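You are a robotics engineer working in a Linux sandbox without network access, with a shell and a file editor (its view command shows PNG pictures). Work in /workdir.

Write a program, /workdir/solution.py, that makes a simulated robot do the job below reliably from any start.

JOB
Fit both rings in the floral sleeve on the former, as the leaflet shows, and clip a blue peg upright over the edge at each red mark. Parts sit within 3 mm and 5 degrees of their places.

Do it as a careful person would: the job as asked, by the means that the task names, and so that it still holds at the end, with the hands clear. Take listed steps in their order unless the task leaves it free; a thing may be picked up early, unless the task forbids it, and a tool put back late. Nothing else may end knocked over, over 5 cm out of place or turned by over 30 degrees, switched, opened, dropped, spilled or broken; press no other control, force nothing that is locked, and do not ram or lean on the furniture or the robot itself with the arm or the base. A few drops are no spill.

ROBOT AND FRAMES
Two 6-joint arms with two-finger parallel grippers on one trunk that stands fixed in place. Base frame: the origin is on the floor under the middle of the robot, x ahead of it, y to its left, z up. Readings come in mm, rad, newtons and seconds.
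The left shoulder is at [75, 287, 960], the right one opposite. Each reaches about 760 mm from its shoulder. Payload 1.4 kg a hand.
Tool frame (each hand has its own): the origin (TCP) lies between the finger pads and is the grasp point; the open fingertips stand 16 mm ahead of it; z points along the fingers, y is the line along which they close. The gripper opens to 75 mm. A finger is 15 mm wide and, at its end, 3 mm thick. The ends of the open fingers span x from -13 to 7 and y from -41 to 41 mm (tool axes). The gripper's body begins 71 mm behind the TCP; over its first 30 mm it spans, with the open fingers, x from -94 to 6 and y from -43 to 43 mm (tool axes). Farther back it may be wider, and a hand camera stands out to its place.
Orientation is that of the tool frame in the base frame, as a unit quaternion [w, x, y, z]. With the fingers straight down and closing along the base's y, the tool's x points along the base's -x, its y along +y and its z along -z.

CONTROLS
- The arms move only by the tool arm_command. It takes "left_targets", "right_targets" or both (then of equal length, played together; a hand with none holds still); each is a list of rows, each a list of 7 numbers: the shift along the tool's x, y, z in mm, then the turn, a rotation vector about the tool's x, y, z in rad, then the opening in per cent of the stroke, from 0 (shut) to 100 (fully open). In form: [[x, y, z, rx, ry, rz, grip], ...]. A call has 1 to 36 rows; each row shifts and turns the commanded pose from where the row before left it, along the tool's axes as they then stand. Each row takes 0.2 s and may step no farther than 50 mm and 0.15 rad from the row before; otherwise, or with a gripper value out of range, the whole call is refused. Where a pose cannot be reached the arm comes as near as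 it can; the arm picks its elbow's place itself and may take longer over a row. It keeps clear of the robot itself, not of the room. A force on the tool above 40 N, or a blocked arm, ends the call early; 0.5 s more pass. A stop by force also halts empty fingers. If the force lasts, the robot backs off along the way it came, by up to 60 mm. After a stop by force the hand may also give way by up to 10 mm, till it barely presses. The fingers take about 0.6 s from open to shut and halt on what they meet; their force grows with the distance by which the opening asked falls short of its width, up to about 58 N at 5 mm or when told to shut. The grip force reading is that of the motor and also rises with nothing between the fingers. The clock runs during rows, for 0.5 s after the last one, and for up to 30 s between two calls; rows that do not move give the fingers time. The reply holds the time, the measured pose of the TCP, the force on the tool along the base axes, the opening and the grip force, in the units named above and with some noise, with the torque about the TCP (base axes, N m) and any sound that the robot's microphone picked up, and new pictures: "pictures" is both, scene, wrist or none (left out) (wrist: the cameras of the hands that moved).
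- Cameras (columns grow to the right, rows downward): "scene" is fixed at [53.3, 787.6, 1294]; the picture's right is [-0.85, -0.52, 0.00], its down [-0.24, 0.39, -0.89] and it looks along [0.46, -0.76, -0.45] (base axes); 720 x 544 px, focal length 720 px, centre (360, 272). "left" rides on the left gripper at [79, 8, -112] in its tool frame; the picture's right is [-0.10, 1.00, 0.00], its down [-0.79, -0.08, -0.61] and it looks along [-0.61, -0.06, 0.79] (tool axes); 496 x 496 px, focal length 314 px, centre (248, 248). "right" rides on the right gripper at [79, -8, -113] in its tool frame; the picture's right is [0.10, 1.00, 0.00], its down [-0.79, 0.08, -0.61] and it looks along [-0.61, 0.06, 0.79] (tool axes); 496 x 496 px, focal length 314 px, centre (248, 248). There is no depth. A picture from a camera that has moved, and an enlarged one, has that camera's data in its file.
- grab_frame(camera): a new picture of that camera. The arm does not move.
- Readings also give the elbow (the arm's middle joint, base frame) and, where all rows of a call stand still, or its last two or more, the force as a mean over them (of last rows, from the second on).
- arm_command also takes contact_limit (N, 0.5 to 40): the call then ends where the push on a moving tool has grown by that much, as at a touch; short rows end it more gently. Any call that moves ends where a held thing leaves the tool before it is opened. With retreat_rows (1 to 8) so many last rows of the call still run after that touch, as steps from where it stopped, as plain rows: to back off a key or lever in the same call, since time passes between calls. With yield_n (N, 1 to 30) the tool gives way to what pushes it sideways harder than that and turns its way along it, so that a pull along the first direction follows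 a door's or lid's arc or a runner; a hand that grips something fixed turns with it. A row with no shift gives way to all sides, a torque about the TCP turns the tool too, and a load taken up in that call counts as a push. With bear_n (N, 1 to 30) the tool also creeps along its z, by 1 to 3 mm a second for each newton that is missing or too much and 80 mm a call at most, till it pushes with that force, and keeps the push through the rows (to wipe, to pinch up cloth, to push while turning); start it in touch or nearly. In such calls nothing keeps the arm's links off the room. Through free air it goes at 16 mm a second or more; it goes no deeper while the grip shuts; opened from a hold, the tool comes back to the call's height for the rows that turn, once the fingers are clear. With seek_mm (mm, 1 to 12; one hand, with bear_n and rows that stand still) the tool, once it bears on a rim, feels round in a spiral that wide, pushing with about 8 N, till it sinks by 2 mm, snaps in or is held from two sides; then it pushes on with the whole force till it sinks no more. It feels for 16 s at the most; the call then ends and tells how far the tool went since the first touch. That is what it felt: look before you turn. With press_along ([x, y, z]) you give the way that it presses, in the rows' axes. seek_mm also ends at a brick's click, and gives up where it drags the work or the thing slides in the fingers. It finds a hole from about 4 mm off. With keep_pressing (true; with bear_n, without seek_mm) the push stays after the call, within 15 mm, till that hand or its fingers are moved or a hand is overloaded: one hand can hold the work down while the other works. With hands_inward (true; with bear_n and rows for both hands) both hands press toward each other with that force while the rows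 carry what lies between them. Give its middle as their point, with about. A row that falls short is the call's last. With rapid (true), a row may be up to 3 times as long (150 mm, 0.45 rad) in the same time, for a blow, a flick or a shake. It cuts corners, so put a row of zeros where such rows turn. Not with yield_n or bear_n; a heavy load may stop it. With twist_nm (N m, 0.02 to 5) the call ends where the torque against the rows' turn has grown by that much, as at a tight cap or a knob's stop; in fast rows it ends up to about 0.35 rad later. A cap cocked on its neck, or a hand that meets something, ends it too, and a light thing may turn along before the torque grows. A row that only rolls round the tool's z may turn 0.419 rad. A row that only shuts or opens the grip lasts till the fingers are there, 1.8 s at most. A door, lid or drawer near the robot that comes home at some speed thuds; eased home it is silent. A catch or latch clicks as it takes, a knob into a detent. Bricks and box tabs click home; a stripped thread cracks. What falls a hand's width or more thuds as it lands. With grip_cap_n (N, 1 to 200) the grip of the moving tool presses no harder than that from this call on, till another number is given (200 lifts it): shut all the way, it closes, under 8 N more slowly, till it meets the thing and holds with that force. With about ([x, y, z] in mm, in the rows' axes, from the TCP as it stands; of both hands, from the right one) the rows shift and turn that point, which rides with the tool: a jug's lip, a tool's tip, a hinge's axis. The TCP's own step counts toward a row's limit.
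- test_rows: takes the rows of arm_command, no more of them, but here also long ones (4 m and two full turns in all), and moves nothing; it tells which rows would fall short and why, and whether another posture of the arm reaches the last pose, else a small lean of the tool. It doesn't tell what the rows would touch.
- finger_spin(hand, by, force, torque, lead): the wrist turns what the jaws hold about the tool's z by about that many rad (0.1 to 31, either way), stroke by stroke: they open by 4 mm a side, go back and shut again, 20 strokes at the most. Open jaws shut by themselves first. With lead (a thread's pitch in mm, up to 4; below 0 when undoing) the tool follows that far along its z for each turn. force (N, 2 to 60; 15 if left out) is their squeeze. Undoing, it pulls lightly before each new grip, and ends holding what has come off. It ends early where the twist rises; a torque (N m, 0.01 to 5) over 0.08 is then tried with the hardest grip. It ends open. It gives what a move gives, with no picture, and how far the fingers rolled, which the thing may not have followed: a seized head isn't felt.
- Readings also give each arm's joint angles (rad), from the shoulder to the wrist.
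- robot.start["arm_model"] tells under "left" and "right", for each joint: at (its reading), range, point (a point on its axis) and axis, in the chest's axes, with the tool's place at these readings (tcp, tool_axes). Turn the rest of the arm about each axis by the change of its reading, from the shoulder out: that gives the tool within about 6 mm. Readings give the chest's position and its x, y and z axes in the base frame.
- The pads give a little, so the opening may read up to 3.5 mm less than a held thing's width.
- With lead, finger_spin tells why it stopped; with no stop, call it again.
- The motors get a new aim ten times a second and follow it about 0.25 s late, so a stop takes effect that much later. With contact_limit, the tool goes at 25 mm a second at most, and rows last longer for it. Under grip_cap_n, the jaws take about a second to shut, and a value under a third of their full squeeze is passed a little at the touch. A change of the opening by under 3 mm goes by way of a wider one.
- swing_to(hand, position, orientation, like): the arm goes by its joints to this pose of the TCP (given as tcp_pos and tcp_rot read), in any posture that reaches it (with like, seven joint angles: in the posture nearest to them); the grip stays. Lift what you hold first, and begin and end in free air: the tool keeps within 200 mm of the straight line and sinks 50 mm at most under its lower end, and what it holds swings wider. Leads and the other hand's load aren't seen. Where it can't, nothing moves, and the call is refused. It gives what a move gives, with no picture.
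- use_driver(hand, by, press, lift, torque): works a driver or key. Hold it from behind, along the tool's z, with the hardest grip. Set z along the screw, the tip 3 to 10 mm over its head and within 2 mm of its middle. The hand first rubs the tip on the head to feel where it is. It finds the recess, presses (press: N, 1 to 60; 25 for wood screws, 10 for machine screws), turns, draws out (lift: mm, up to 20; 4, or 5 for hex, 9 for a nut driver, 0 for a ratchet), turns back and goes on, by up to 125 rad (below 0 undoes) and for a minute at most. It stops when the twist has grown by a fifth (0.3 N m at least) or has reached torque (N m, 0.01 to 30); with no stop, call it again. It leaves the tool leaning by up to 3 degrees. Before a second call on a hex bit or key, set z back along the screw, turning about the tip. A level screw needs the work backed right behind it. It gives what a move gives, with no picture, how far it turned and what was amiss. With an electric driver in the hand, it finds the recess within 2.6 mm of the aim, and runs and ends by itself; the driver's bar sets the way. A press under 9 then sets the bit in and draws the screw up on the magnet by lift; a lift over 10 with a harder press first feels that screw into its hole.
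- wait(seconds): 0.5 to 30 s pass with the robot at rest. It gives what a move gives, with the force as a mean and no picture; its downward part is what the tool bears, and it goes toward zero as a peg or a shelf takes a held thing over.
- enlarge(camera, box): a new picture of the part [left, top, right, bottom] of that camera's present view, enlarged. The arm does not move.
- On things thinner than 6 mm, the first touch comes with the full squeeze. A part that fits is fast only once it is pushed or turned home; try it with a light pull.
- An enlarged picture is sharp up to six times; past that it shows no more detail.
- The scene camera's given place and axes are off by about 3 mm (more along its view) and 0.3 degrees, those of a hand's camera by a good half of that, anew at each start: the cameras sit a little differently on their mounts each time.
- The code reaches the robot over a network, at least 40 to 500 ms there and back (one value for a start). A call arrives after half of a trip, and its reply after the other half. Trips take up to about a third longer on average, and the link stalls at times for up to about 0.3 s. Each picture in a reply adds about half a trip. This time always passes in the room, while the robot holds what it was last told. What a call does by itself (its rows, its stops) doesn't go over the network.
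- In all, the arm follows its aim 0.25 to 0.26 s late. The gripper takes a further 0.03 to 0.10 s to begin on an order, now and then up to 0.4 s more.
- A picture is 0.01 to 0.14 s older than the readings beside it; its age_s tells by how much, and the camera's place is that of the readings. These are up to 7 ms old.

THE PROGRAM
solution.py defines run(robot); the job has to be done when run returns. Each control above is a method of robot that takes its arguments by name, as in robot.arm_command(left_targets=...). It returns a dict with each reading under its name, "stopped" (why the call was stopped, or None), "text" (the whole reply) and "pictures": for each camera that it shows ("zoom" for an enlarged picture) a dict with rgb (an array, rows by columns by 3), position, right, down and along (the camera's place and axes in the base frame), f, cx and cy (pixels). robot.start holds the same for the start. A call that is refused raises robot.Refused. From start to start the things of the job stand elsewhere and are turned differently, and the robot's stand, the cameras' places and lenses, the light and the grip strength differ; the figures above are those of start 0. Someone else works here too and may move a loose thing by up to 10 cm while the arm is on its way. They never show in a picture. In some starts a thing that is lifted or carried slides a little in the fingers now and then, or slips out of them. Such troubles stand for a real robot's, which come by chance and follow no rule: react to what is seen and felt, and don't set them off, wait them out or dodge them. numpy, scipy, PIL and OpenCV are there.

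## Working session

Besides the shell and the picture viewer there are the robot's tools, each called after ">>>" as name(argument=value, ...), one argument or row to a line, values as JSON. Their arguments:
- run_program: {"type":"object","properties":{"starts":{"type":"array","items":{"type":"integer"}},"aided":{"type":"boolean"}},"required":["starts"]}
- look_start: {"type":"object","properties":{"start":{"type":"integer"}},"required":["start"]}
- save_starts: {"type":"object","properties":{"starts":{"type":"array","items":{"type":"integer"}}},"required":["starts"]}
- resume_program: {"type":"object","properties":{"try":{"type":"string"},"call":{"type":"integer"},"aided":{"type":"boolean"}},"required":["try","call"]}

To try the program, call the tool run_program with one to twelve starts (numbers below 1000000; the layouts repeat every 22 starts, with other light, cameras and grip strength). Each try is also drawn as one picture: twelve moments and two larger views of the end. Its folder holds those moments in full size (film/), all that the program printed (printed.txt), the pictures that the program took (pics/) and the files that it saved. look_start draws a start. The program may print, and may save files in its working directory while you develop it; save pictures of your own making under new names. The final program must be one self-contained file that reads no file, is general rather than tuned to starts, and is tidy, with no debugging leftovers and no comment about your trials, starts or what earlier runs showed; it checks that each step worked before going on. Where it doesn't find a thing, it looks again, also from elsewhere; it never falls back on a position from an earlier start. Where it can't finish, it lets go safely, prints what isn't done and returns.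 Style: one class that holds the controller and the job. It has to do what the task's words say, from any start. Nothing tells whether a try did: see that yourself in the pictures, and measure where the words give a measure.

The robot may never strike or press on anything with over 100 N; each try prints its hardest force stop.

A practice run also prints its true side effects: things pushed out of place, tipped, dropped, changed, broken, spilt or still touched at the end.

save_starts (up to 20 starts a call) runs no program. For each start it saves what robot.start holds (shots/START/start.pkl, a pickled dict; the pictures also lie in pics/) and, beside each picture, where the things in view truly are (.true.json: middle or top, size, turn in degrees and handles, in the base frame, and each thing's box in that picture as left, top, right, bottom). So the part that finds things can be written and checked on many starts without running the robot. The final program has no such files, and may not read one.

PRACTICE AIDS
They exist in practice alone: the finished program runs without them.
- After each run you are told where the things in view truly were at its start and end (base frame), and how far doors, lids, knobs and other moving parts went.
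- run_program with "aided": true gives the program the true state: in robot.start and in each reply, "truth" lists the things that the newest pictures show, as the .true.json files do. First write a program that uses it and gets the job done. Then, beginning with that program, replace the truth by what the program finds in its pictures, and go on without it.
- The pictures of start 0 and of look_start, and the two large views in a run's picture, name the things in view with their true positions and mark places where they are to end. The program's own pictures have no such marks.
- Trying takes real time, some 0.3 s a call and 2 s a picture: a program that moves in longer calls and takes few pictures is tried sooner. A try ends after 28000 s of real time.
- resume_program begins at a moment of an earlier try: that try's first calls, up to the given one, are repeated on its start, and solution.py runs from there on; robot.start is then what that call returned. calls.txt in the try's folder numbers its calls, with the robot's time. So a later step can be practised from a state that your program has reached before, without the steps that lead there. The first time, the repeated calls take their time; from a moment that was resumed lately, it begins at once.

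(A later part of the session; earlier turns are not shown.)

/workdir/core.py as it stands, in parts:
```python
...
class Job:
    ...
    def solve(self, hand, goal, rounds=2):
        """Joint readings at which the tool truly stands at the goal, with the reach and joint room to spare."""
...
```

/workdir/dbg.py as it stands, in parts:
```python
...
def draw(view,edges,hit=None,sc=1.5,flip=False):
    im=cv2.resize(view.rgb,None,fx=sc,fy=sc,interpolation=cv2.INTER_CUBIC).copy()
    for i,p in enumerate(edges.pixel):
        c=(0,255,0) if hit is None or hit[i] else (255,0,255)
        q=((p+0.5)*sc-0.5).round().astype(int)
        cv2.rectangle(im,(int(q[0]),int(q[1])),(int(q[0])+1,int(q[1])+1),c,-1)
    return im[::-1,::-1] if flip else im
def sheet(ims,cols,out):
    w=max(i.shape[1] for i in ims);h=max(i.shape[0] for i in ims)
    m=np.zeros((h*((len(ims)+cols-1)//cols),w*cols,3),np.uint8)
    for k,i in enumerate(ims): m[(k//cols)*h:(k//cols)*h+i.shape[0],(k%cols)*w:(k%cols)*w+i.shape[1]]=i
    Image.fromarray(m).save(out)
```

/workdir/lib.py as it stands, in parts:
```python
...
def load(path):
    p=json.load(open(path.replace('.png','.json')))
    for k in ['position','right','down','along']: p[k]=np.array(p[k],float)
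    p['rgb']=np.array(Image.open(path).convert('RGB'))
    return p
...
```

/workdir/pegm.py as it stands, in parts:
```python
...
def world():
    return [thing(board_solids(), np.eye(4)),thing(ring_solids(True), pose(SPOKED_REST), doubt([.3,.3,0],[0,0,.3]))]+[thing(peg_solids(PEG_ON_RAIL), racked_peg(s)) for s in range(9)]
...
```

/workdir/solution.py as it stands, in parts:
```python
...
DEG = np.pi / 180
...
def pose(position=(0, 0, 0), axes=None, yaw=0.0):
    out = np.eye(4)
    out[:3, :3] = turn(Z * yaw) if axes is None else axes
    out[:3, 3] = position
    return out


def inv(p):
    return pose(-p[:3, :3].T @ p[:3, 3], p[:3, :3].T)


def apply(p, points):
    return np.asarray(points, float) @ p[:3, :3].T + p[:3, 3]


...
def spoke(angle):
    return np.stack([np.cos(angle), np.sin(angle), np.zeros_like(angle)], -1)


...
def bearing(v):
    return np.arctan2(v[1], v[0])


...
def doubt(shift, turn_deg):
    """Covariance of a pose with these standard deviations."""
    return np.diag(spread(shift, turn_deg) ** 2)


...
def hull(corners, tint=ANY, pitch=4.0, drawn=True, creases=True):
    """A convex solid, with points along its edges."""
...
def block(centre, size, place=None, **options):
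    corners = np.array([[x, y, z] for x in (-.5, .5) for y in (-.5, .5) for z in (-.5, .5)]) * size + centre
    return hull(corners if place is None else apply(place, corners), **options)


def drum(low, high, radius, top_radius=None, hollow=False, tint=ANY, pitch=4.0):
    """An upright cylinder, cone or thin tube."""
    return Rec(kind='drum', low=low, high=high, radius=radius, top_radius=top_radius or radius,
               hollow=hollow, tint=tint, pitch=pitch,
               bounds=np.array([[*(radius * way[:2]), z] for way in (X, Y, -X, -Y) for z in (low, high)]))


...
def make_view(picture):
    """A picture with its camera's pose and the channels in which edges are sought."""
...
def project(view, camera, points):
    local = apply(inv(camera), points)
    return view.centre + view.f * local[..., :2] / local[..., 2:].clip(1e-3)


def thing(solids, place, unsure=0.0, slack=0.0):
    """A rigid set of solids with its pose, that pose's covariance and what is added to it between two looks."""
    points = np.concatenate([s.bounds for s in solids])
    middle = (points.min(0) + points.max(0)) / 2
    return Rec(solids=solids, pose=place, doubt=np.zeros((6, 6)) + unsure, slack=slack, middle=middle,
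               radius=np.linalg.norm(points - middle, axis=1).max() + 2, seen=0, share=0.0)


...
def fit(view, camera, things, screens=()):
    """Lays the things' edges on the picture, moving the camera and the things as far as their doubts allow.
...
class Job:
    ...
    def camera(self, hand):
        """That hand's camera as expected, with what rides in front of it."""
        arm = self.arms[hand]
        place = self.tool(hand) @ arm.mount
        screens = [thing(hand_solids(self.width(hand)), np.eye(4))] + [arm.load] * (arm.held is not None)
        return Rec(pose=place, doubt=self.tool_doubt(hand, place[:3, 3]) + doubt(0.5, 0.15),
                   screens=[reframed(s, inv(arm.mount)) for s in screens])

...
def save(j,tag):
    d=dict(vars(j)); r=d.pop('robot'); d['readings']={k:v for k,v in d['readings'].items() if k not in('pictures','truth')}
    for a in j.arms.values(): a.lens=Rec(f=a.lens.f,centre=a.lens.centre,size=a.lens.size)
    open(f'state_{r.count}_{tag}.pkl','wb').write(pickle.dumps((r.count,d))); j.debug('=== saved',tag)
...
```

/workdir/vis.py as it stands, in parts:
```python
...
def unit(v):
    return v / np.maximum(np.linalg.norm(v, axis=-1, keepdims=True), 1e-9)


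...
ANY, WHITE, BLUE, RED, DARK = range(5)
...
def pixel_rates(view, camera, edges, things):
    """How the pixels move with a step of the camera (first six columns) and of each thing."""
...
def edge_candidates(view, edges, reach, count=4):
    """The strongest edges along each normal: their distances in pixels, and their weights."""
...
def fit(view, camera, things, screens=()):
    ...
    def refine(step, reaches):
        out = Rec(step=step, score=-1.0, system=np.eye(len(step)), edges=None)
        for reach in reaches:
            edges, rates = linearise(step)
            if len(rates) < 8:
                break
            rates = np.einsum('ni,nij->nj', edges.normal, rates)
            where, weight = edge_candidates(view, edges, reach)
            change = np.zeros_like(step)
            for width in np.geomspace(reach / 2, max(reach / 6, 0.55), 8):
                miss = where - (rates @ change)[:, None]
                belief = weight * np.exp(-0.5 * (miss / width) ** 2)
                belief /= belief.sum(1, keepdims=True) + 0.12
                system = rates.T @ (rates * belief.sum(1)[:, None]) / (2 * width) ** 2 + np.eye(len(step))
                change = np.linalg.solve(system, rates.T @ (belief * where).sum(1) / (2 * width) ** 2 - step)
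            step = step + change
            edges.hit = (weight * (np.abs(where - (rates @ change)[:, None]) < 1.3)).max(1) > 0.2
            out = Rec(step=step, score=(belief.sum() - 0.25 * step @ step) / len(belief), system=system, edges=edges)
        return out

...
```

```bash
cd /workdir && ls runs/013_start4 runs/013_start4/pics | head -150; cat runs/013_start4/log.txt | cut -c1-220; cat lib.py dbg.py pegm.py mont.py montf.py
```

```text
runs/013_start4:
L001_r.jpg
L002_l.jpg
L003_l.jpg
L004_r.jpg
L005_l.jpg
L006_l.jpg
L007_l.jpg
L008_l.jpg
L009_r.jpg
L010_l.jpg
L011_r.jpg
L012_r.jpg
L013_r.jpg
L014_l.jpg
L015_l.jpg
L016_l.jpg
L017_l.jpg
L018_r.jpg
L019_l.jpg
L020_r.jpg
L021_r.jpg
L022_r.jpg
L023_r.jpg
L024_r.jpg
L025_r.jpg
L026_r.jpg
L027_l.jpg
L028_r.jpg
L029_r.jpg
L030_r.jpg
L031_r.jpg
L032_l.jpg
L033_l.jpg
L034_l.jpg
L035_l.jpg
L036_l.jpg
L037_l.jpg
calls.txt
film
film.png
log.txt
pics
printed.txt
solution.py
state_123_fit_spoked_ring.pkl
state_37_fit_plain_ring.pkl
state_85_fit_sleeve.pkl
state_8_survey.pkl

runs/013_start4/pics:
000_left.json
000_left.png
000_right.json
000_right.png
000_scene.json
000_scene.png
002_left.json
002_left.png
004_right.json
004_right.png
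007_left.json
007_left.png
009_left.json
009_left.png
012_right.json
012_right.png
014_left.json
014_left.png
017_left.json
017_left.png
019_left.json
019_left.png
029_left.json
029_left.png
030_zoom.json
030_zoom.png
033_left.json
033_left.png
034_zoom.json
034_zoom.png
042_zoom.json
042_zoom.png
046_zoom.json
046_zoom.png
048_left.json
048_left.png
051_left.json
051_left.png
053_left.json
053_left.png
064_left.json
064_left.png
065_zoom.json
065_zoom.png
068_left.json
068_left.png
069_zoom.json
069_zoom.png
076_zoom.json
076_zoom.png
083_zoom.json
083_zoom.png
090_zoom.json
090_zoom.png
097_zoom.json
097_zoom.png
100_zoom.json
100_zoom.png
103_zoom.json
103_zoom.png
106_left.json
106_left.png
108_right.json
108_right.png
111_right.json
111_right.png
113_right.json
113_right.png
120_right.json
120_right.png
121_zoom.json
121_zoom.png
128_zoom.json
128_zoom.png
135_zoom.json
135_zoom.png
142_zoom.json
142_zoom.png
144_zoom.json
144_zoom.png
147_zoom.json
147_zoom.png
[2 t2] mount left [  79.63    8.45 -112.15] [  78.99    6.91 -112.08] 0.78
[4 t4] mount right [  78.69   -6.49 -110.51] [  80.3    -7.34 -111.69] 0.83
[4 t4]   L1r sc0.64 [-632.7   60.9 -747.5][ 1.3 -0.3  2.9] board:686/0.89 former:362/0.92 plain:103/0.85 spoked:317/0.96
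[6 t10]   L2l sc0.64 [18.   2.4 -5.6][ 0.1  1.4 -2.5] board:593/0.82 former:690/0.96 spoked:289/0.96
[8 t15]   L3l sc0.79 [ 3.4 -6.2  2.1][-0.3 -0.8 -0.1] board:345/0.95 former:524/0.98 plain:162/1.00 spoked:220/1.00 sleeve:322/0.98
[8 t15] === saved survey
[10 t19]   L4r sc0.68 [  4.1 -11.1  -3.5][-0.4 -1.1 -0.2] board:388/0.81 former:723/0.96 plain:214/0.85 spoked:84/1.00 sleeve:211/0.82
[12 t23]   L5l sc0.79 [ 2.9 -1.1 -0.2][-0.1 -0.1  0.2] board:371/0.99 former:521/0.99 plain:288/1.00 sleeve:242/0.99
[12 t23] plan plain 44.0 -64.7 6 44.0
[14 t27]   L6l sc0.73 [-1.4 -0.5  0.2][-0.1  0.3 -0.1] board:154/0.98 former:271/0.84 plain:169/0.93 sleeve:150/0.99
[16 t30]   L7l sc0.70 [-0.1 -1.  -0. ][-0.1 -0.  -0. ] board:156/0.96 former:222/0.82 plain:190/0.87 sleeve:86/0.99
[18 t34]    settled 2 [ 0.2  0.5 -0.4] [0.1 0.6 0.1]
[20 t36]    settled 1 [-0.   0.6 -0.1] [ 0.2  0.3 -0.1]
[21 t37] grip 1.8 57.5
[24 t42]   L8l sc0.62 [-1.5 -0.1 -3.3][0.6 0.4 0.4] board:323/0.84 former:296/0.84 spoked:375/0.98
[24 t42]   L8l sc0.67 [ 1.  -2.9 -0. ][-0.4  0.  -2.3] load:161/0.92
[25 t42]   L9r sc0.67 [-0.1 -0.5  0.2][-0.  0.  0.] board:224/0.83 former:676/0.91 sleeve:144/0.76
[25 t42]   L9r sc0.76 [-0.3  0.5  0.2][0.1 0.1 0.4] load:194/1.00
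[27 t49]   L10l sc0.61 [ 1.6  2.1 -1.4][-0.1  0.1  0. ] board:308/0.83 former:263/0.86 spoked:234/0.89
[27 t49]   L10l sc0.74 [ 0.1  0.3 -0.3][-0.2  0.   0.1] load:123/0.90
[28 t49]   L11r sc0.61 [-0.3 -0.3  0. ][ 0. -0.  0.] board:110/0.95 former:546/0.78
[28 t49]   L11r sc0.78 [-0.1 -0.9 -0.5][ 0.2 -0.1 -0.2] load:150/0.96
[28 t49] lower [ 2.86 -4.39 -8.69] [-0.11 -0.6  -0.26]
[33 t59]    settled 5 [ 0.1 -0.2 -0.8] [0.1 0.1 0.5]
[34 t59]   L12r sc0.60 [-0.2 -0.3  0.1][0.  0.  0.1] board:109/0.91 former:523/0.77 sleeve:6/1.00
[34 t59]   L12r sc0.78 [ 0.1 -0.3  0.2][-0.1  0.1 -0. ] load:146/0.99
[34 t59] lower [-0.08  0.09 -0.94] [0.22 0.01 0.55]
[37 t64]   L13r sc0.65 [-0.   0.3 -0.2][ 0.  0. -0.] board:113/0.92 former:676/0.76 sleeve:50/0.84 plain:217/0.99
[37 t64] placed plain [-0.52 -0.44  2.65] 0.03 217 0.99
[37 t64] === saved fit_plain_ring
[39 t69]   L14l sc0.78 [-0.6 -0.9 -0.2][-0.1  0.1 -0. ] board:344/0.96 former:704/0.97 spoked:226/0.99 sleeve:313/0.99 plain:208/0.98
[39 t69] plan sleeve 48.0 -64.7 6 48.0
[41 t73]   L15l sc0.74 [-0.2 -1.5 -0.3][ 0.1 -0.  -0.2] board:86/0.87 former:593/0.90 spoked:118/0.97 sleeve:121/0.98 plain:155/0.96
[43 t76]   L16l sc0.73 [-0.3  1.2  0.2][ 0.  -0.1  0.2] board:112/0.89 former:628/0.90 spoked:119/0.97 sleeve:129/0.95 plain:176/0.99
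[44 t79]    settled 1 [-1.3 -0.5 -2.3] [-0.2 -0.4 -0.3]
[48 t84]    settled 3 [-0.3 -0.8  0.1] [-0.3  0.2 -0.2]
[49 t85] grip 0.6 55.9
[52 t90]   L17l sc0.56 [-1.4  1.2  0.8][-0.  -0.2  0.1] board:102/0.73 spoked:119/0.97
[52 t90]   L17l sc0.77 [2.1 1.3 3. ][ 0.6 -1.3  0.1] load:116/0.95
[53 t90]   L18r sc0.63 [ 0.   0.5 -0.3][0.1 0.1 0.1] board:269/0.81 former:723/0.77 plain:220/1.00
[53 t90]   L18r sc0.68 [ 1.9 -2.7 -0.4][ 0.3 -0.5 -2.1] load:130/0.88
[55 t95]   L19l sc0.60 [ 0.6  0.4 -0. ][-0.1 -0.   0.1] board:260/0.87 former:139/0.89 spoked:232/0.98
[55 t95]   L19l sc0.77 [-0.2 -0.2  0.4][-0.1 -0.  -0. ] load:118/0.97
[56 t95]   L20r sc0.44 [-0.2  0.1  0. ][0.  0.  0.1] board:120/0.82 former:675/0.57 plain:218/0.50
[56 t95]   L20r sc0.75 [-0.5 -0.7  0.7][-0.2 -0.3 -0.1] load:249/0.94
[56 t95] lower [ 5.43 -3.98 -3.48] [-0.38 -0.81 -0.03]
[61 t104]    settled 5 [-0.1 -0.4  2.8] [-0.  -0.1 -0.4]
[62 t104]   L21r sc0.44 [-0.3  0.1  0. ][0.  0.  0.1] board:118/0.81 former:636/0.64 plain:222/0.31
[62 t104]   L21r sc0.71 [-0.7 -0.3  0.2][-0.4  0.4  0. ] load:249/0.94
[62 t104] lower [ 0.65 -0.06  2.61] [ 0.33 -0.53 -0.41]
[67 t112]    settled 5 [-1.6  1.3 -0.4] [0.4 0.3 0.3]
[68 t112]   L22r sc0.43 [-0.2  0.2 -0. ][0.  0.  0.1] board:117/0.79 former:636/0.58 plain:218/0.46
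[68 t112]   L22r sc0.72 [-0.1 -0.6 -0.1][-0.2 -0.1 -0. ] load:249/0.93
[68 t112] lower [-1.41  1.98 -0.34] [0.58 0.39 0.29]
[73 t120]    settled 5 [ 0.3 -0.  -3. ] [ 0.3  0.1 -0.1]
[74 t120]   L23r sc0.46 [-0.   0.1  0. ][-0.  0.  0.] board:118/0.78 former:653/0.61 plain:218/0.52
[74 t120]   L23r sc0.73 [-0.5  0.2 -0.4][0.1 0.1 0. ] load:250/0.95
[74 t120] lower [ 0.72 -0.25 -2.59] [ 0.13 -0.01 -0.12]
[79 t127]    settled 5 [-0.1 -0.3  0.5] [ 0.3  0.3 -0. ]
[80 t127]   L24r sc0.44 [0.2 0.  0. ][ 0. -0. -0.] board:118/0.79 former:651/0.63 plain:220/0.33
[80 t127]   L24r sc0.72 [-0.2 -1.1  0.8][-0.1  0.1 -0.1] load:248/0.96
[80 t127] lower [ 0.1   0.78 -0.37] [0.38 0.18 0.02]
[82 t131]   L25r sc0.43 [0.  0.1 0.1][-0. -0.  0.] board:111/0.82 former:644/0.65 plain:215/0.27
[82 t131]   L25r sc0.74 [-0.3  1.6  0.9][0.3 0.2 0.1] load:238/0.94
[85 t136]   L26r sc0.72 [-0.1  0.   0. ][ 0.  -0.1  0. ] board:89/0.92 former:343/0.89 plain:12/1.00 sleeve:267/0.95
[85 t136] placed sleeve [-1.3  -0.78  3.54] 0.49 267 0.95
[85 t136] === saved fit_sleeve
[87 t141]   L27l sc0.65 [ 1.9 -0.6  0.2][ 0.1  0.1 -0.2] board:547/0.88 former:428/0.97 spoked:381/0.99 plain:61/0.79 sleeve:306/0.96
[89 t145]   L28r sc0.65 [ 0.  -4.8 -0.4][-0.5  0.3 -0.5] board:416/0.85 former:355/0.91 spoked:375/0.99 plain:36/0.75 sleeve:185/0.97
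[89 t145] hold 40.0 4.9
[91 t150]   L29r sc0.71 [-0.2 -2.3  0.3][ 0.  -0.3  0.1] board:210/0.85 former:65/0.94 spoked:314/0.94 sleeve:61/0.93
[93 t154]   L30r sc0.68 [-0.1 -0.  -0.5][-0.1  0.1 -0. ] board:224/0.85 former:67/0.93 spoked:363/0.91 sleeve:50/0.94
[93 t154]    settled 0 [-0.9 -0.2  1.5] [-0.  -0.   0.2]
[95 t158]    settled 1 [ 0.3  0.1 -0.5] [-0.2  0.7 -0.1]
[96 t160] grip 38.6 57.9
[99 t164]   L31r sc0.61 [ 0.1 -0.3 -0.5][-0.3 -0.4  0.3] board:17/1.00 former:254/0.77 plain:20/0.45 sleeve:174/0.88
[99 t164]   L31r sc0.54 [-0.6 -0.4  0. ][-0.2 -0.2  0.1] load:314/0.72
[100 t164]   L32l sc0.69 [ 0.1 -0.2  0.1][-0.  -0.   0.1] board:66/0.95 former:312/0.88 plain:25/0.60 sleeve:226/0.91
[100 t164]   L32l sc0.71 [ 0.6  0.9 -0.5][ 0.   0.2 -0.2] load:283/0.92
[100 t164] lower [ 2.14  4.9  -5.21] [ 0.39 -0.43 -0.04]
[105 t175]    settled 5 [0.9 0.1 0.7] [ 0.4 -0.4  0.1]
[106 t175]   L33l sc0.69 [-0.1  0.2 -0.2][0.  0.  0.1] board:70/0.96 former:293/0.87 plain:27/0.56 sleeve:224/0.89
[106 t175]   L33l sc0.73 [ 0.5 -1.7  0.1][ 0.1 -0.1 -0.2] load:269/0.91
[106 t175] lower [0.44 1.97 0.61] [ 0.26 -0.23  0.31]
[111 t183]    settled 5 [-1.  -0.6 -7.6] [-0.5  1.2 -0.1]
[112 t183]   L34l sc0.71 [-0.   0.3  0. ][-0.  -0.   0.1] board:68/0.97 former:296/0.89 plain:27/0.67 sleeve:225/0.93
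[112 t183]   L34l sc0.69 [1.5 0.  1.7][ 0.  -0.5 -0.2] load:269/0.89
[112 t183] lower [-2.48 -0.5  -9.32] [-0.55  1.63  0.07]
[117 t191]    settled 5 [1.  0.4 1.2] [ 0.3 -0.2  0.2]
[118 t191]   L35l sc0.70 [0.  0.3 0.1][-0.   0.   0.1] board:68/0.97 former:290/0.89 plain:25/0.52 sleeve:222/0.90
[118 t191]   L35l sc0.75 [-0.2  0.1 -0.2][0.  0.1 0.1] load:273/0.92
[118 t191] lower [1.09 0.36 1.36] [ 0.31 -0.33  0.1 ]
[120 t195]   L36l sc0.69 [-0.1  0.4  0.1][-0.   0.   0.1] board:67/0.97 former:283/0.87 plain:24/0.54 sleeve:218/0.90
[120 t195]   L36l sc0.68 [-0.6 -0.4 -1.6][-0.1  0.3  0.1] load:267/0.85
[123 t199]   L37l sc0.70 [-0.   0.5  0.1][-0.   0.   0.1] board:66/0.97 former:299/0.87 plain:25/0.48 sleeve:230/0.93 spoked:339/0.88
[123 t199] placed spoked [-0.16  0.24  2.14] 0.11 339 0.88
[123 t199] placed sleeve [-1.17  1.99  2.79] 0.6 230 0.93
[123 t199] === saved fit_spoked_ring
import numpy as np, json, cv2
from PIL import Image
def load(path):
    p=json.load(open(path.replace('.png','.json')))
    for k in ['position','right','down','along']: p[k]=np.array(p[k],float)
    p['rgb']=np.array(Image.open(path).convert('RGB'))
    return p
def ray(p,u,v):
    d=p['right']*(u-p['cx'])/p['f']+p['down']*(v-p['cy'])/p['f']+p['along']
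    return d/np.linalg.norm(d)
def onz(p,u,v,z):
    d=ray(p,u,v); return p['position']+d*(z-p['position'][2])/d[2]
def proj(p,X):
    d=np.asarray(X)-p['position']; z=d@p['along']
    return np.stack([p['cx']+p['f']*(d@p['right'])/z,p['cy']+p['f']*(d@p['down'])/z],-1)
def tri(obs):
    A=np.zeros((3,3));b=np.zeros(3)
    for p,u,v in obs:
        d=ray(p,u,v);M=np.eye(3)-np.outer(d,d);A+=M;b+=M@p['position']
    return np.linalg.solve(A,b)
from vis import *
from lib import load
from PIL import Image
np.set_printoptions(precision=2,suppress=True,linewidth=200)
def draw(view,edges,hit=None,sc=1.5,flip=False):
    im=cv2.resize(view.rgb,None,fx=sc,fy=sc,interpolation=cv2.INTER_CUBIC).copy()
    for i,p in enumerate(edges.pixel):
        c=(0,255,0) if hit is None or hit[i] else (255,0,255)
        q=((p+0.5)*sc-0.5).round().astype(int)
        cv2.rectangle(im,(int(q[0]),int(q[1])),(int(q[0])+1,int(q[1])+1),c,-1)
    return im[::-1,::-1] if flip else im
def sheet(ims,cols,out):
    w=max(i.shape[1] for i in ims);h=max(i.shape[0] for i in ims)
    m=np.zeros((h*((len(ims)+cols-1)//cols),w*cols,3),np.uint8)
    for k,i in enumerate(ims): m[(k//cols)*h:(k//cols)*h+i.shape[0],(k%cols)*w:(k%cols)*w+i.shape[1]]=i
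    Image.fromarray(m).save(out)
from dbg import *
from kit import *
D='runs/008_start3/pics/'
def world():
    return [thing(board_solids(), np.eye(4)),thing(ring_solids(True), pose(SPOKED_REST), doubt([.3,.3,0],[0,0,.3]))]+[thing(peg_solids(PEG_ON_RAIL), racked_peg(s)) for s in range(9)]
def rect(view,cam,y,out=None):
    xs=np.arange(-195,-155,1/14.); zs=np.arange(95,10,-1/14.)
    U,V=np.meshgrid(xs,zs); P=np.stack([U,0*U+y,V],-1)
    im=cv2.remap(view.rgb,project(view,cam,P).astype(np.float32),None,cv2.INTER_CUBIC)
    return im
def grid(im):
    im=np.clip(255*(im/220.)**0.7,0,255).astype(np.uint8)
    for x in range(-195,-155,5):
        im[::6,int((x+195)*14)]=(255,255,0); cv2.putText(im,str(x),(int((x+195)*14),12),0,0.4,(255,255,255))
    for z in range(90,10,-5):
        im[int((95-z)*14),::6]=(255,255,0); cv2.putText(im,str(z),(0,int((95-z)*14)),0,0.4,(255,255,255))
    return im
ims=[]
for full,zs,C in (('024_left',['025_zoom','026_zoom','027_zoom'],[[0.99,-0.08,-0.06,-160.8],[-0.07,-0.12,-0.99,54.5],[0.07,0.99,-0.13,133.61]]),('029_left',['030_zoom'],[[0.96,-0.03,0.27,-223.46],[0.27,-0.14,-0.95,48.89],[0.07,0.99,-0.13,129.94]])):
    C=np.array(C); c=pose(C[:,3],Rotation.from_matrix(C[:,:3]).as_matrix())
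    v=make_view(load(D+full+'.png'))
    r=fit(v,Rec(pose=c,doubt=doubt(2,0.6),screens=[]),world()); print(r.score,r.camera.pose[:3,3])
    im=None
    for z in zs:
        a=rect(make_view(load(D+z+'.png')),r.camera.pose,-131.5)
        if im is None: im=a
        else: m=a.sum(2)>0; im[m]=a[m]
    ims.append(grid(im))
    Image.fromarray(draw(v,r.edges,r.edges.hit,2.2,True)).save('m1.png')
sheet(ims,2,'m0.png')
import sys
from PIL import Image
# usage: mont.py out cols scale files...
out,cols,sc=sys.argv[1],int(sys.argv[2]),float(sys.argv[3]); fs=sys.argv[4:]
ims=[Image.open(f).convert('RGB') for f in fs]
ims=[i.resize((int(i.width*sc),int(i.height*sc)),Image.LANCZOS) for i in ims]
w=max(i.width for i in ims);h=max(i.height for i in ims)
m=Image.new('RGB',(w*cols,h*((len(ims)+cols-1)//cols)))
for k,i in enumerate(ims): m.paste(i,((k%cols)*w,(k//cols)*h))
m.save(out)
import sys
from PIL import Image
# usage: montf.py out cols scale files...   (each picture turned by 180 degrees)
out,cols,sc=sys.argv[1],int(sys.argv[2]),float(sys.argv[3]); fs=sys.argv[4:]
ims=[Image.open(f).convert('RGB').rotate(180) for f in fs]
ims=[i.resize((int(i.width*sc),int(i.height*sc)),Image.LANCZOS) for i in ims]
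w=max(i.width for i in ims);h=max(i.height for i in ims)
m=Image.new('RGB',(w*cols,h*((len(ims)+cols-1)//cols)))
for k,i in enumerate(ims): m.paste(i,((k%cols)*w,(k//cols)*h))
m.save(out)
```

```bash
cd /workdir/runs/013_start4 && python3 ../../mont.py /workdir/m0.png 3 1.2 L011_r.jpg L013_r.jpg L020_r.jpg L026_r.jpg L033_l.jpg L037_l.jpg; tail -5 calls.txt; cat ../../shots/4/pics/*left.true.json | head -80
```

```text
119 194.6 s arm_command
120 195.1 s enlarge
121 198.0 s arm_command
122 199.4 s arm_command
123 199.8 s enlarge
{"time_s": 0.0, "things": [{"name": "plain ring", "centre": [529.0, 285.0, 767.0], "size": [146.0, 146.0, 3.0], "yaw": -90.0, "tilt": 0, "foot_top_z": [766.0, 769.0], "box": [401, 242, 490, 308]}, {"name": "floral sleeve", "centre": [634.0, 130.0, 807.0], "size": [150.0, 150.0, 110.0], "yaw": -90.0, "tilt": 0, "foot_top_z": [752.0, 862.0], "box": [276, 297, 344, 353]}, {"name": "spoked ring", "centre": [629.0, -300.0, 773.0], "size": [146.0, 146.0, 14.0], "yaw": -90.0, "tilt": 0, "foot_top_z": [766.0, 780.0], "box": [23, 321, 58, 354]}, {"name": "blue peg", "centre": [462.0, -196.0, 806.0], "size": [73.0, 6.0, 9.0], "yaw": 0.0, "tilt": 90, "foot_top_z": [769.0, 842.0], "box": [63, 277, 93, 316]}, {"name": "blue peg", "centre": [462.0, -227.0, 806.0], "size": [73.0, 6.0, 9.0], "yaw": 0.0, "tilt": 90, "foot_top_z": [769.0, 842.0], "box": [38, 279, 70, 317]}, {"name": "blue peg", "centre": [462.0, -258.0, 806.0], "size": [73.0, 6.0, 9.0], "yaw": 0.0, "tilt": 90, "foot_top_z": [769.0, 842.0], "box": [13, 280, 49, 319]}, {"name": "blue peg", "centre": [462.0, -289.0, 806.0], "size": [73.0, 6.0, 9.0], "yaw": 0.0, "tilt": 90, "foot_top_z": [769.0, 842.0], "box": [0, 282, 27, 315]}, {"name": "blue peg", "centre": [462.0, -382.0, 806.0], "size": [73.0,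 6.0, 9.0], "yaw": 0.0, "tilt": 90, "foot_top_z": [769.0, 842.0]}, {"name": "blue peg", "centre": [462.0, -413.0, 806.0], "size": [73.0, 6.0, 9.0], "yaw": 0.0, "tilt": 90, "foot_top_z": [769.0, 842.0]}, {"name": "blue peg", "centre": [462.0, -444.0, 806.0], "size": [73.0, 6.0, 9.0], "yaw": 0.0, "tilt": 90, "foot_top_z": [769.0, 842.0]}, {"name": "blue peg lever", "centre": [454.0, -444.0, 803.0], "moves": "turns", "axis": [0.0, 1.0, 0.0], "pivot": [459.0, -444.0, 809.0], "now": 9.7, "shut_open": [0.0, 15.0]}, {"name": "blue peg lever", "centre": [454.0, -413.0, 803.0], "moves": "turns", "axis": [0.0, 1.0, 0.0], "pivot": [459.0, -413.0, 809.0], "now": 9.7, "shut_open": [0.0, 15.0]}, {"name": "blue peg lever", "centre": [454.0, -382.0, 803.0], "moves": "turns", "axis": [0.0, 1.0, 0.0], "pivot": [459.0, -382.0, 809.0], "now": 9.7, "shut_open": [0.0, 15.0]}, {"name": "blue peg lever", "centre": [454.0, -351.0, 803.0], "moves": "turns", "axis": [0.0, 1.0, 0.0], "pivot": [459.0, -351.0, 809.0], "now": 9.7, "shut_open": [0.0, 15.0]}, {"name": "blue peg lever", "centre": [454.0, -196.0, 803.0], "moves": "turns", "axis": [0.0, 1.0, 0.0], "pivot": [459.0, -196.0, 809.0], "now": 9.7, "shut_open": [0.0, 15.0], "box": [61, 265, 90, 313]}, {"name": "blue peg lever", "centre": [454.0, -320.0, 803.0], "moves": "turns", "axis": [0.0, 1.0, 0.0], "pivot": [459.0, -320.0, 809.0], "now": 9.7, "shut_open": [0.0, 15.0]}]}
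```

View /workdir/m0.png

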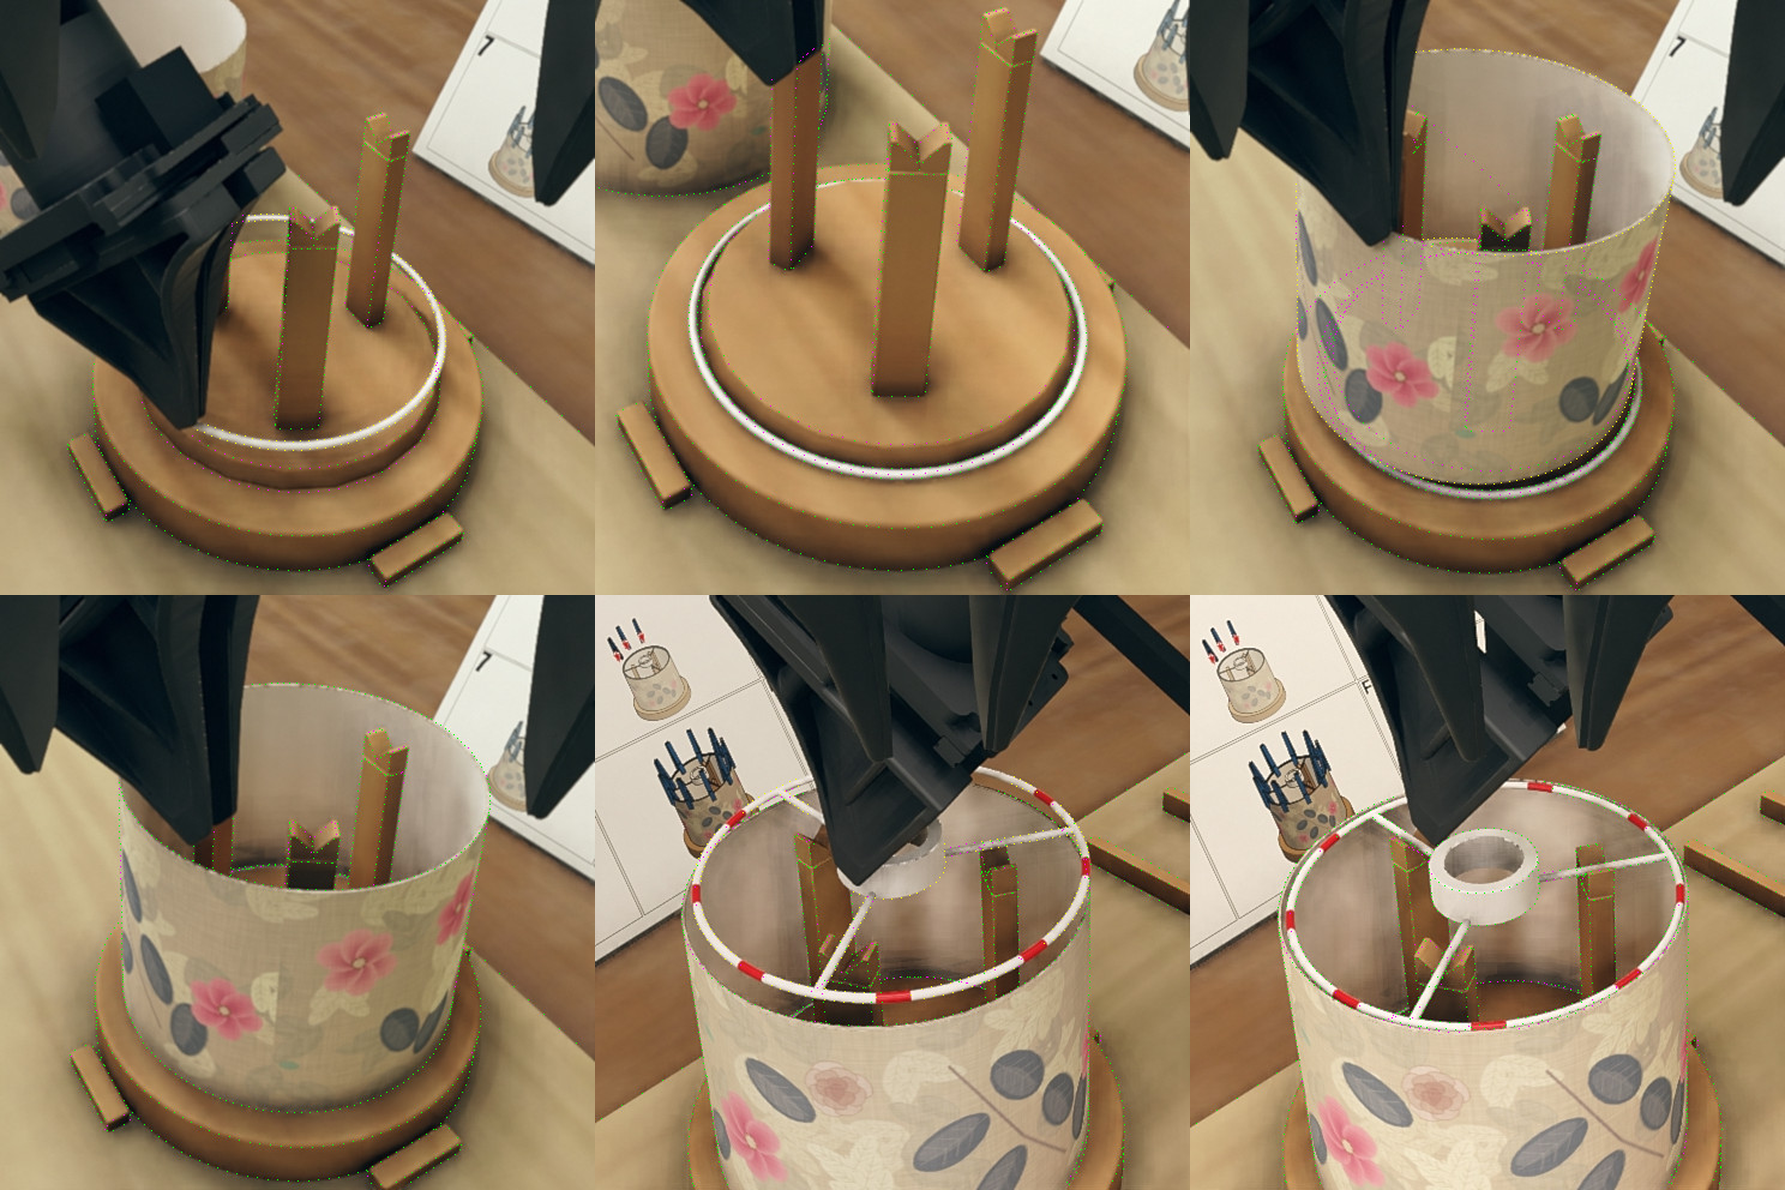

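```bash
cd /workdir && cat > fm.py <<'EOF'
from dbg import *
from kit import *
import pickle,sys,types
D='runs/013_start4/pics/'
src=open('runs/013_start4/solution.py').read()
m=types.ModuleType('s'); 
import os; os.chdir('/tmp'); exec(src,m.__dict__); os.chdir('/workdir')
def state(f):
    c,d=pickle.load(open(f,'rb')); j=m.Job.__new__(m.Job); vars(j).update(d); return j
j=state('runs/013_start4/state_37_fit_plain_ring.pkl')
cam=j.camera('right')
v=make_view(load(D+'046_zoom.png'))
print(cam.pose, j.world['former'].pose)
def fs(p):
    s=[drum(p['z0'],p['ledge'],p['r']),drum(p['ledge'],p['step'],p['r1'],p['r2'])]
    for k in range(3):
        place=pose(yaw=k*120*DEG)
        lo,hi=p['step'],p['neck']
        s.append(block([p['pr'],0,(lo+hi)/2],[p['pt'],p['pw'],hi-lo],place))
        for side in (-1,1):
            horn=[(0,hi),(0,p['notch']),(p['hw'],p['top']),(p['pw']/2,p['top']),(p['pw']/2,hi)]
            s.append(hull(apply(place,[[x,side*y,z] for y,z in horn for x in (p['pr']-p['pt']/2,p['pr']+p['pt']/2)]),pitch=3))
    return s
p=dict(z0=0,ledge=20,r=88,step=30,r1=69,r2=66,neck=123,pr=42,pt=9.7,pw=17.7,notch=126.5,hw=7.8,top=135)
r=fit(v,cam,[j.world['board'],thing(fs(p),j.world['former'].pose,doubt([1,1,0],[0,0,1])),j.world['plain']])
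print(r.score,r.things[1].pose[:3,3],r.things[2].pose[:3,3])
F=r.things[1].pose; C=inv(F)@r.camera.pose
# radial section through direction facing the camera, and the two silhouettes
az=bearing(C[:3,3]); ims=[]
for a in (az+np.pi/2,az-np.pi/2):
    rs=np.arange(55,95,1/14.); zs=np.arange(45,-8,-1/14.)
    U,V=np.meshgrid(rs,zs); P=U[...,None]*spoke(np.array(a))+V[...,None]*Z
    im=cv2.remap(v.rgb,project(v,C,P).astype(np.float32),None,cv2.INTER_CUBIC).copy()
    for x in range(55,95,5): im[::6,int((x-55)*14)]=(255,255,0); cv2.putText(im,str(x),(int((x-55)*14),12),0,0.4,(255,255,255))
    for z in range(40,-8,-5): im[int((45-z)*14),::6]=(255,255,0); cv2.putText(im,str(z),(0,int((45-z)*14)),0,0.4,(255,255,255))
    ims.append(im)
sheet(ims,2,'m0.png')
Image.fromarray(cv2.resize(v.rgb[::-1,::-1],None,fx=2.6,fy=2.6,interpolation=cv2.INTER_CUBIC)).save('m1.png')
pickle.dump((C,),open('fm.pkl','wb'))
EOF
python3 fm.py
```

```text
[[  -0.84    0.2     0.51 -196.14]
 [   0.54    0.41    0.73 -261.58]
 [  -0.06    0.89   -0.46  346.32]
 [   0.      0.      0.      1.  ]] [[ 1.   -0.    0.    0.17]
 [ 0.    1.    0.    0.06]
 [ 0.    0.    1.    0.  ]
 [ 0.    0.    0.    1.  ]]
0.6365135575545794 [0.16 0.06 0.  ] [-0.37 -0.4  24.17]
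```

View /workdir/m1.png

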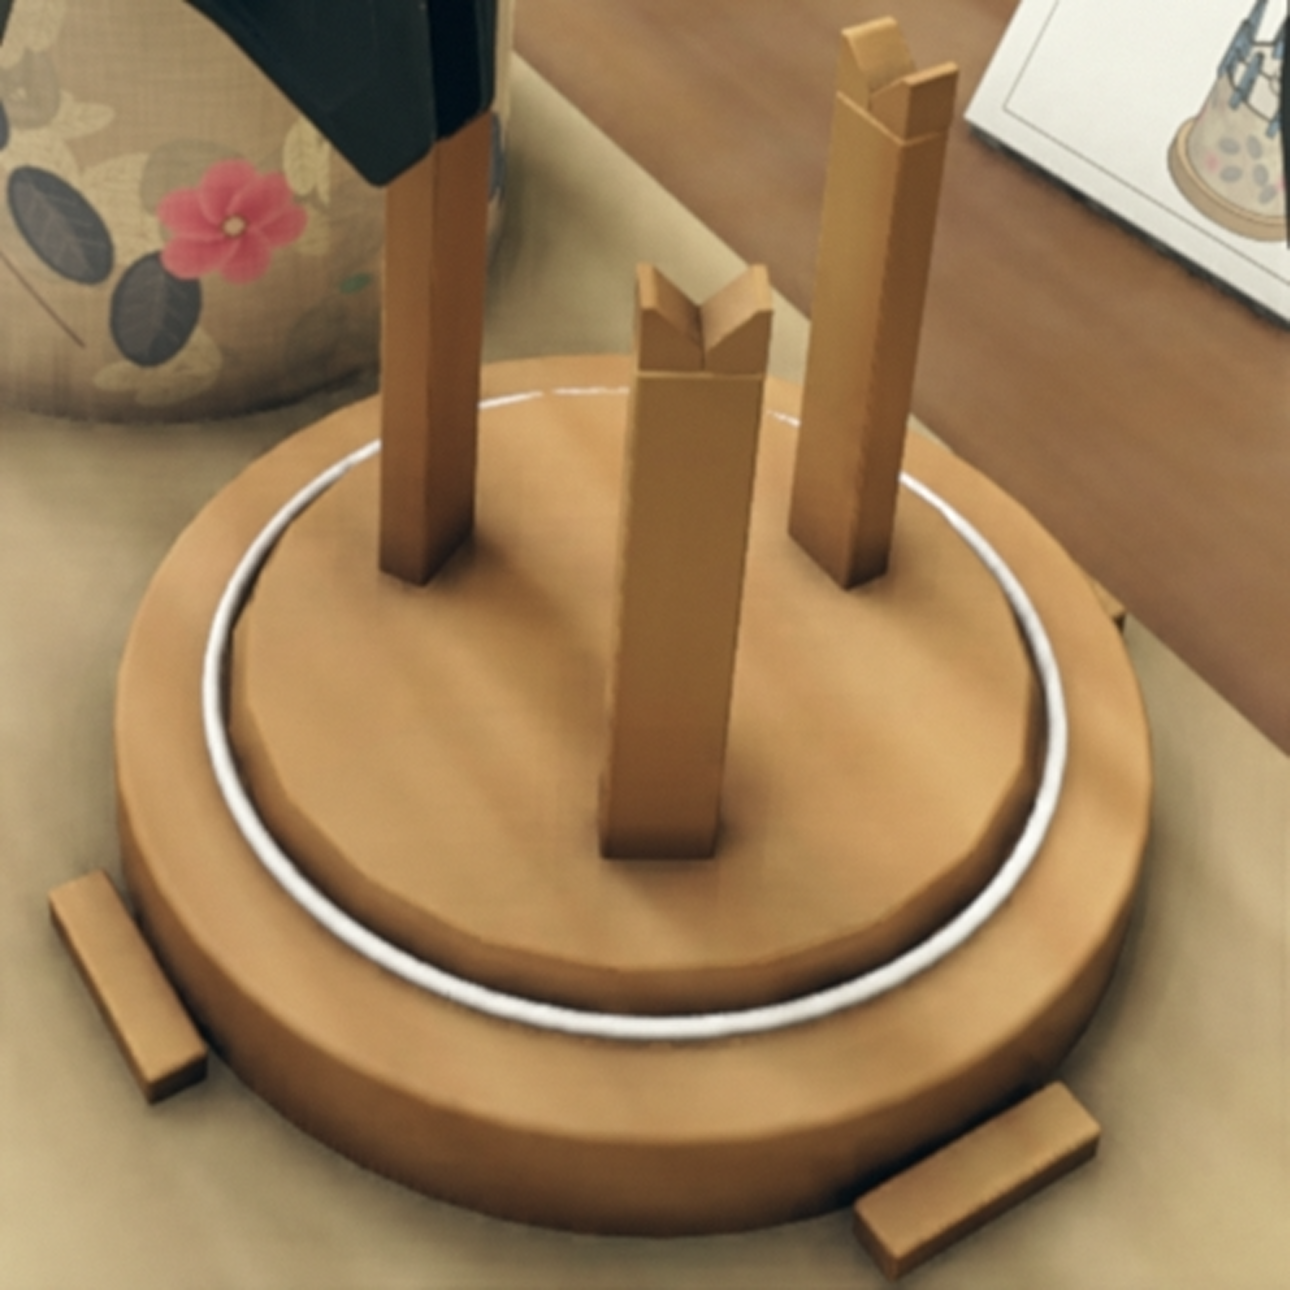

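```bash
cd /workdir && cat > fm2.py <<'EOF'
exec(open('fm.py').read().split("r=fit(v,cam")[0])
from scipy.optimize import least_squares
def circle(r,z):
    a=np.arange(0,360,2.)*DEG
    return Rec(kind='contour',tint=ANY,bounds=r*spoke(a)+Z*z,edges=np.c_[r*spoke(a)+Z*z,spoke(a+np.pi/2),0*spoke(a)])
views=[]
j8=state('runs/013_start4/state_8_survey.pkl')
for f,c in (('046_zoom',cam),('042_zoom',cam),('034_zoom',cam),('009_left',j8.camera('left'))):
    v=make_view(load(D+f+'.png')); views.append((v,c))
p.update(ledge=22,step=32,neck=124,notch=128,top=136,r2=65.5)
board=j.world['board']
names=['ledge','r','step','r2','neck','pr','pt','pw','notch','hw','top']
for it in range(4):
    rows=[];rhs=[];W=[]
    for k,(v,c) in enumerate(views):
        scr=[thing([drum(0,p['ledge']+3.5,73,drawn=False) ],np.eye(4))] if False else []
        F=thing(fs(p),np.eye(4),doubt([1,1,0],[0,0,1]))
        cc=Rec(pose=c.pose,doubt=doubt(3,0.5),screens=c.screens)
        r=fit(v,cc,[board,F],[j.world['sleeve']])
        e=r.edges; where,wt=edge_candidates(v,e,3.0)
        sc=wt*np.exp(-0.5*(where/1.5)**2); b=sc.argmax(1); d=where[np.arange(len(b)),b]; w=sc.max(1)
        R=np.einsum('ni,nij->nj',e.normal,pixel_rates(v,r.camera.pose,e,r.things))
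        loc=apply(inv(r.things[1].pose),e.point); rad=np.hypot(loc[:,0],loc[:,1]); own=e.owner==1
        out=unit(loc*[1,1,0]); a3=np.round(np.arctan2(loc[:,1],loc[:,0])/(120*DEG))*120*DEG
        ux,uy=spoke(a3),spoke(a3+np.pi/2); lx,ly=(loc*ux).sum(1),(loc*uy).sum(1)
        post=own&(rad<55); near=lambda a,b,t=0.05:np.abs(a-b)<t
        mv=dict(ledge=(own&near(loc[:,2],p['ledge'])&(rad>80))[:,None]*Z, r=(own&(rad>80))[:,None]*out,
          step=(own&near(loc[:,2],p['step']))[:,None]*Z, r2=(own&near(rad,p['r2']))[:,None]*out,
          neck=(post&near(loc[:,2],p['neck']))[:,None]*Z, pr=post[:,None]*ux, pt=post[:,None]*ux*((lx-p['pr'])/p['pt'])[:,None],
          pw=(post&near(np.abs(ly),p['pw']/2))[:,None]*uy*np.sign(ly)[:,None]/2)
        slope=post&(loc[:,2]>p['notch']-.01)&(np.abs(ly)<p['hw']+.01); s=np.clip(np.abs(ly)/p['hw'],0,1)
        mv['notch']=(slope*(1-s))[:,None]*Z; mv['top']=(slope*s+(post&~slope&near(loc[:,2],p['top'])))[:,None]*Z; mv['hw']=(slope*s*np.sign(ly))[:,None]*uy
        P=np.stack([(R[:,12:15]*mv[n]).sum(1) for n in names],1)
        w=w*~(own&near(rad,p['r1']))
        A=np.zeros((len(d),6*len(views)+3+len(names)))
        A[:,6*k:6*k+6]=R[:,:6]; A[:,-len(names)-3:-len(names)]=R[:,[12,13,17]]*0; A[:,-len(names):]=P
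        rows.append(A*np.sqrt(w)[:,None]); rhs.append(d*np.sqrt(w))
        print(k,round(r.score,3),r.things[1].share.round(2),r.things[1].pose[:3,3],end=' | ')
        if it==3 and k==0: Image.fromarray(draw(v,e,e.hit,2.4,True)).save('m1.png')
    A=np.concatenate(rows); b=np.concatenate(rhs)
    x=np.linalg.solve(A.T@A+1e-2*np.eye(A.shape[1]),A.T@b)
    for n,dx in zip(names,x[-len(names):]): p[n]+=dx
    print('\n',{k:round(float(v),2) for k,v in p.items()})
EOF
python3 fm2.py
```

```text
[[  -0.84    0.2     0.51 -196.14]
 [   0.54    0.41    0.73 -261.58]
 [  -0.06    0.89   -0.46  346.32]
 [   0.      0.      0.      1.  ]] [[ 1.   -0.    0.    0.17]
 [ 0.    1.    0.    0.06]
 [ 0.    0.    1.    0.  ]
 [ 0.    0.    0.    1.  ]]
0 0.55 0.69 [-0.4  -0.65  0.  ] | 1 0.537 0.72 [-0.14 -0.45  0.  ] | 2 0.557 0.75 [-0.21 -0.4   0.  ] | 3 0.759 0.91 [-0.49  0.32  0.  ] | 
 {'z0': 0.0, 'ledge': 21.09, 'r': 87.88, 'step': 30.94, 'r1': 69.0, 'r2': 65.57, 'neck': 123.08, 'pr': 41.95, 'pt': 9.38, 'pw': 17.55, 'notch': 127.65, 'hw': 7.33, 'top': 135.2}
0 0.607 0.78 [-0.14 -0.4   0.  ] | 1 0.568 0.74 [-0.09 -0.45  0.  ] | 2 0.593 0.77 [-0.13 -0.39  0.  ] | 3 0.777 0.97 [-0.25  0.1   0.  ] | 
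 {'z0': 0.0, 'ledge': 20.87, 'r': 87.87, 'step': 30.31, 'r1': 69.0, 'r2': 65.84, 'neck': 122.93, 'pr': 41.96, 'pt': 9.27, 'pw': 17.45, 'notch': 127.71, 'hw': 7.1, 'top': 135.08}
0 0.627 0.8 [-0.09 -0.38  0.  ] | 1 0.581 0.75 [-0.06 -0.41  0.  ] | 2 0.597 0.76 [-0.07 -0.36  0.  ] | 3 0.788 0.98 [-0.14 -0.02  0.  ] | 
 {'z0': 0.0, 'ledge': 20.81, 'r': 87.88, 'step': 29.93, 'r1': 69.0, 'r2': 66.06, 'neck': 122.93, 'pr': 41.96, 'pt': 9.19, 'pw': 17.44, 'notch': 127.88, 'hw': 7.03, 'top': 135.11}
0 0.653 0.84 [-0.04 -0.33  0.  ] | 1 0.589 0.77 [-0.05 -0.38  0.  ] | 2 0.608 0.78 [-0.08 -0.34  0.  ] | 3 0.794 0.98 [-0.03 -0.1   0.  ] | 
 {'z0': 0.0, 'ledge': 20.79, 'r': 87.91, 'step': 29.79, 'r1': 69.0, 'r2': 66.17, 'neck': 122.92, 'pr': 41.98, 'pt': 9.17, 'pw': 17.46, 'notch': 127.99, 'hw': 7.03, 'top': 135.14}
```

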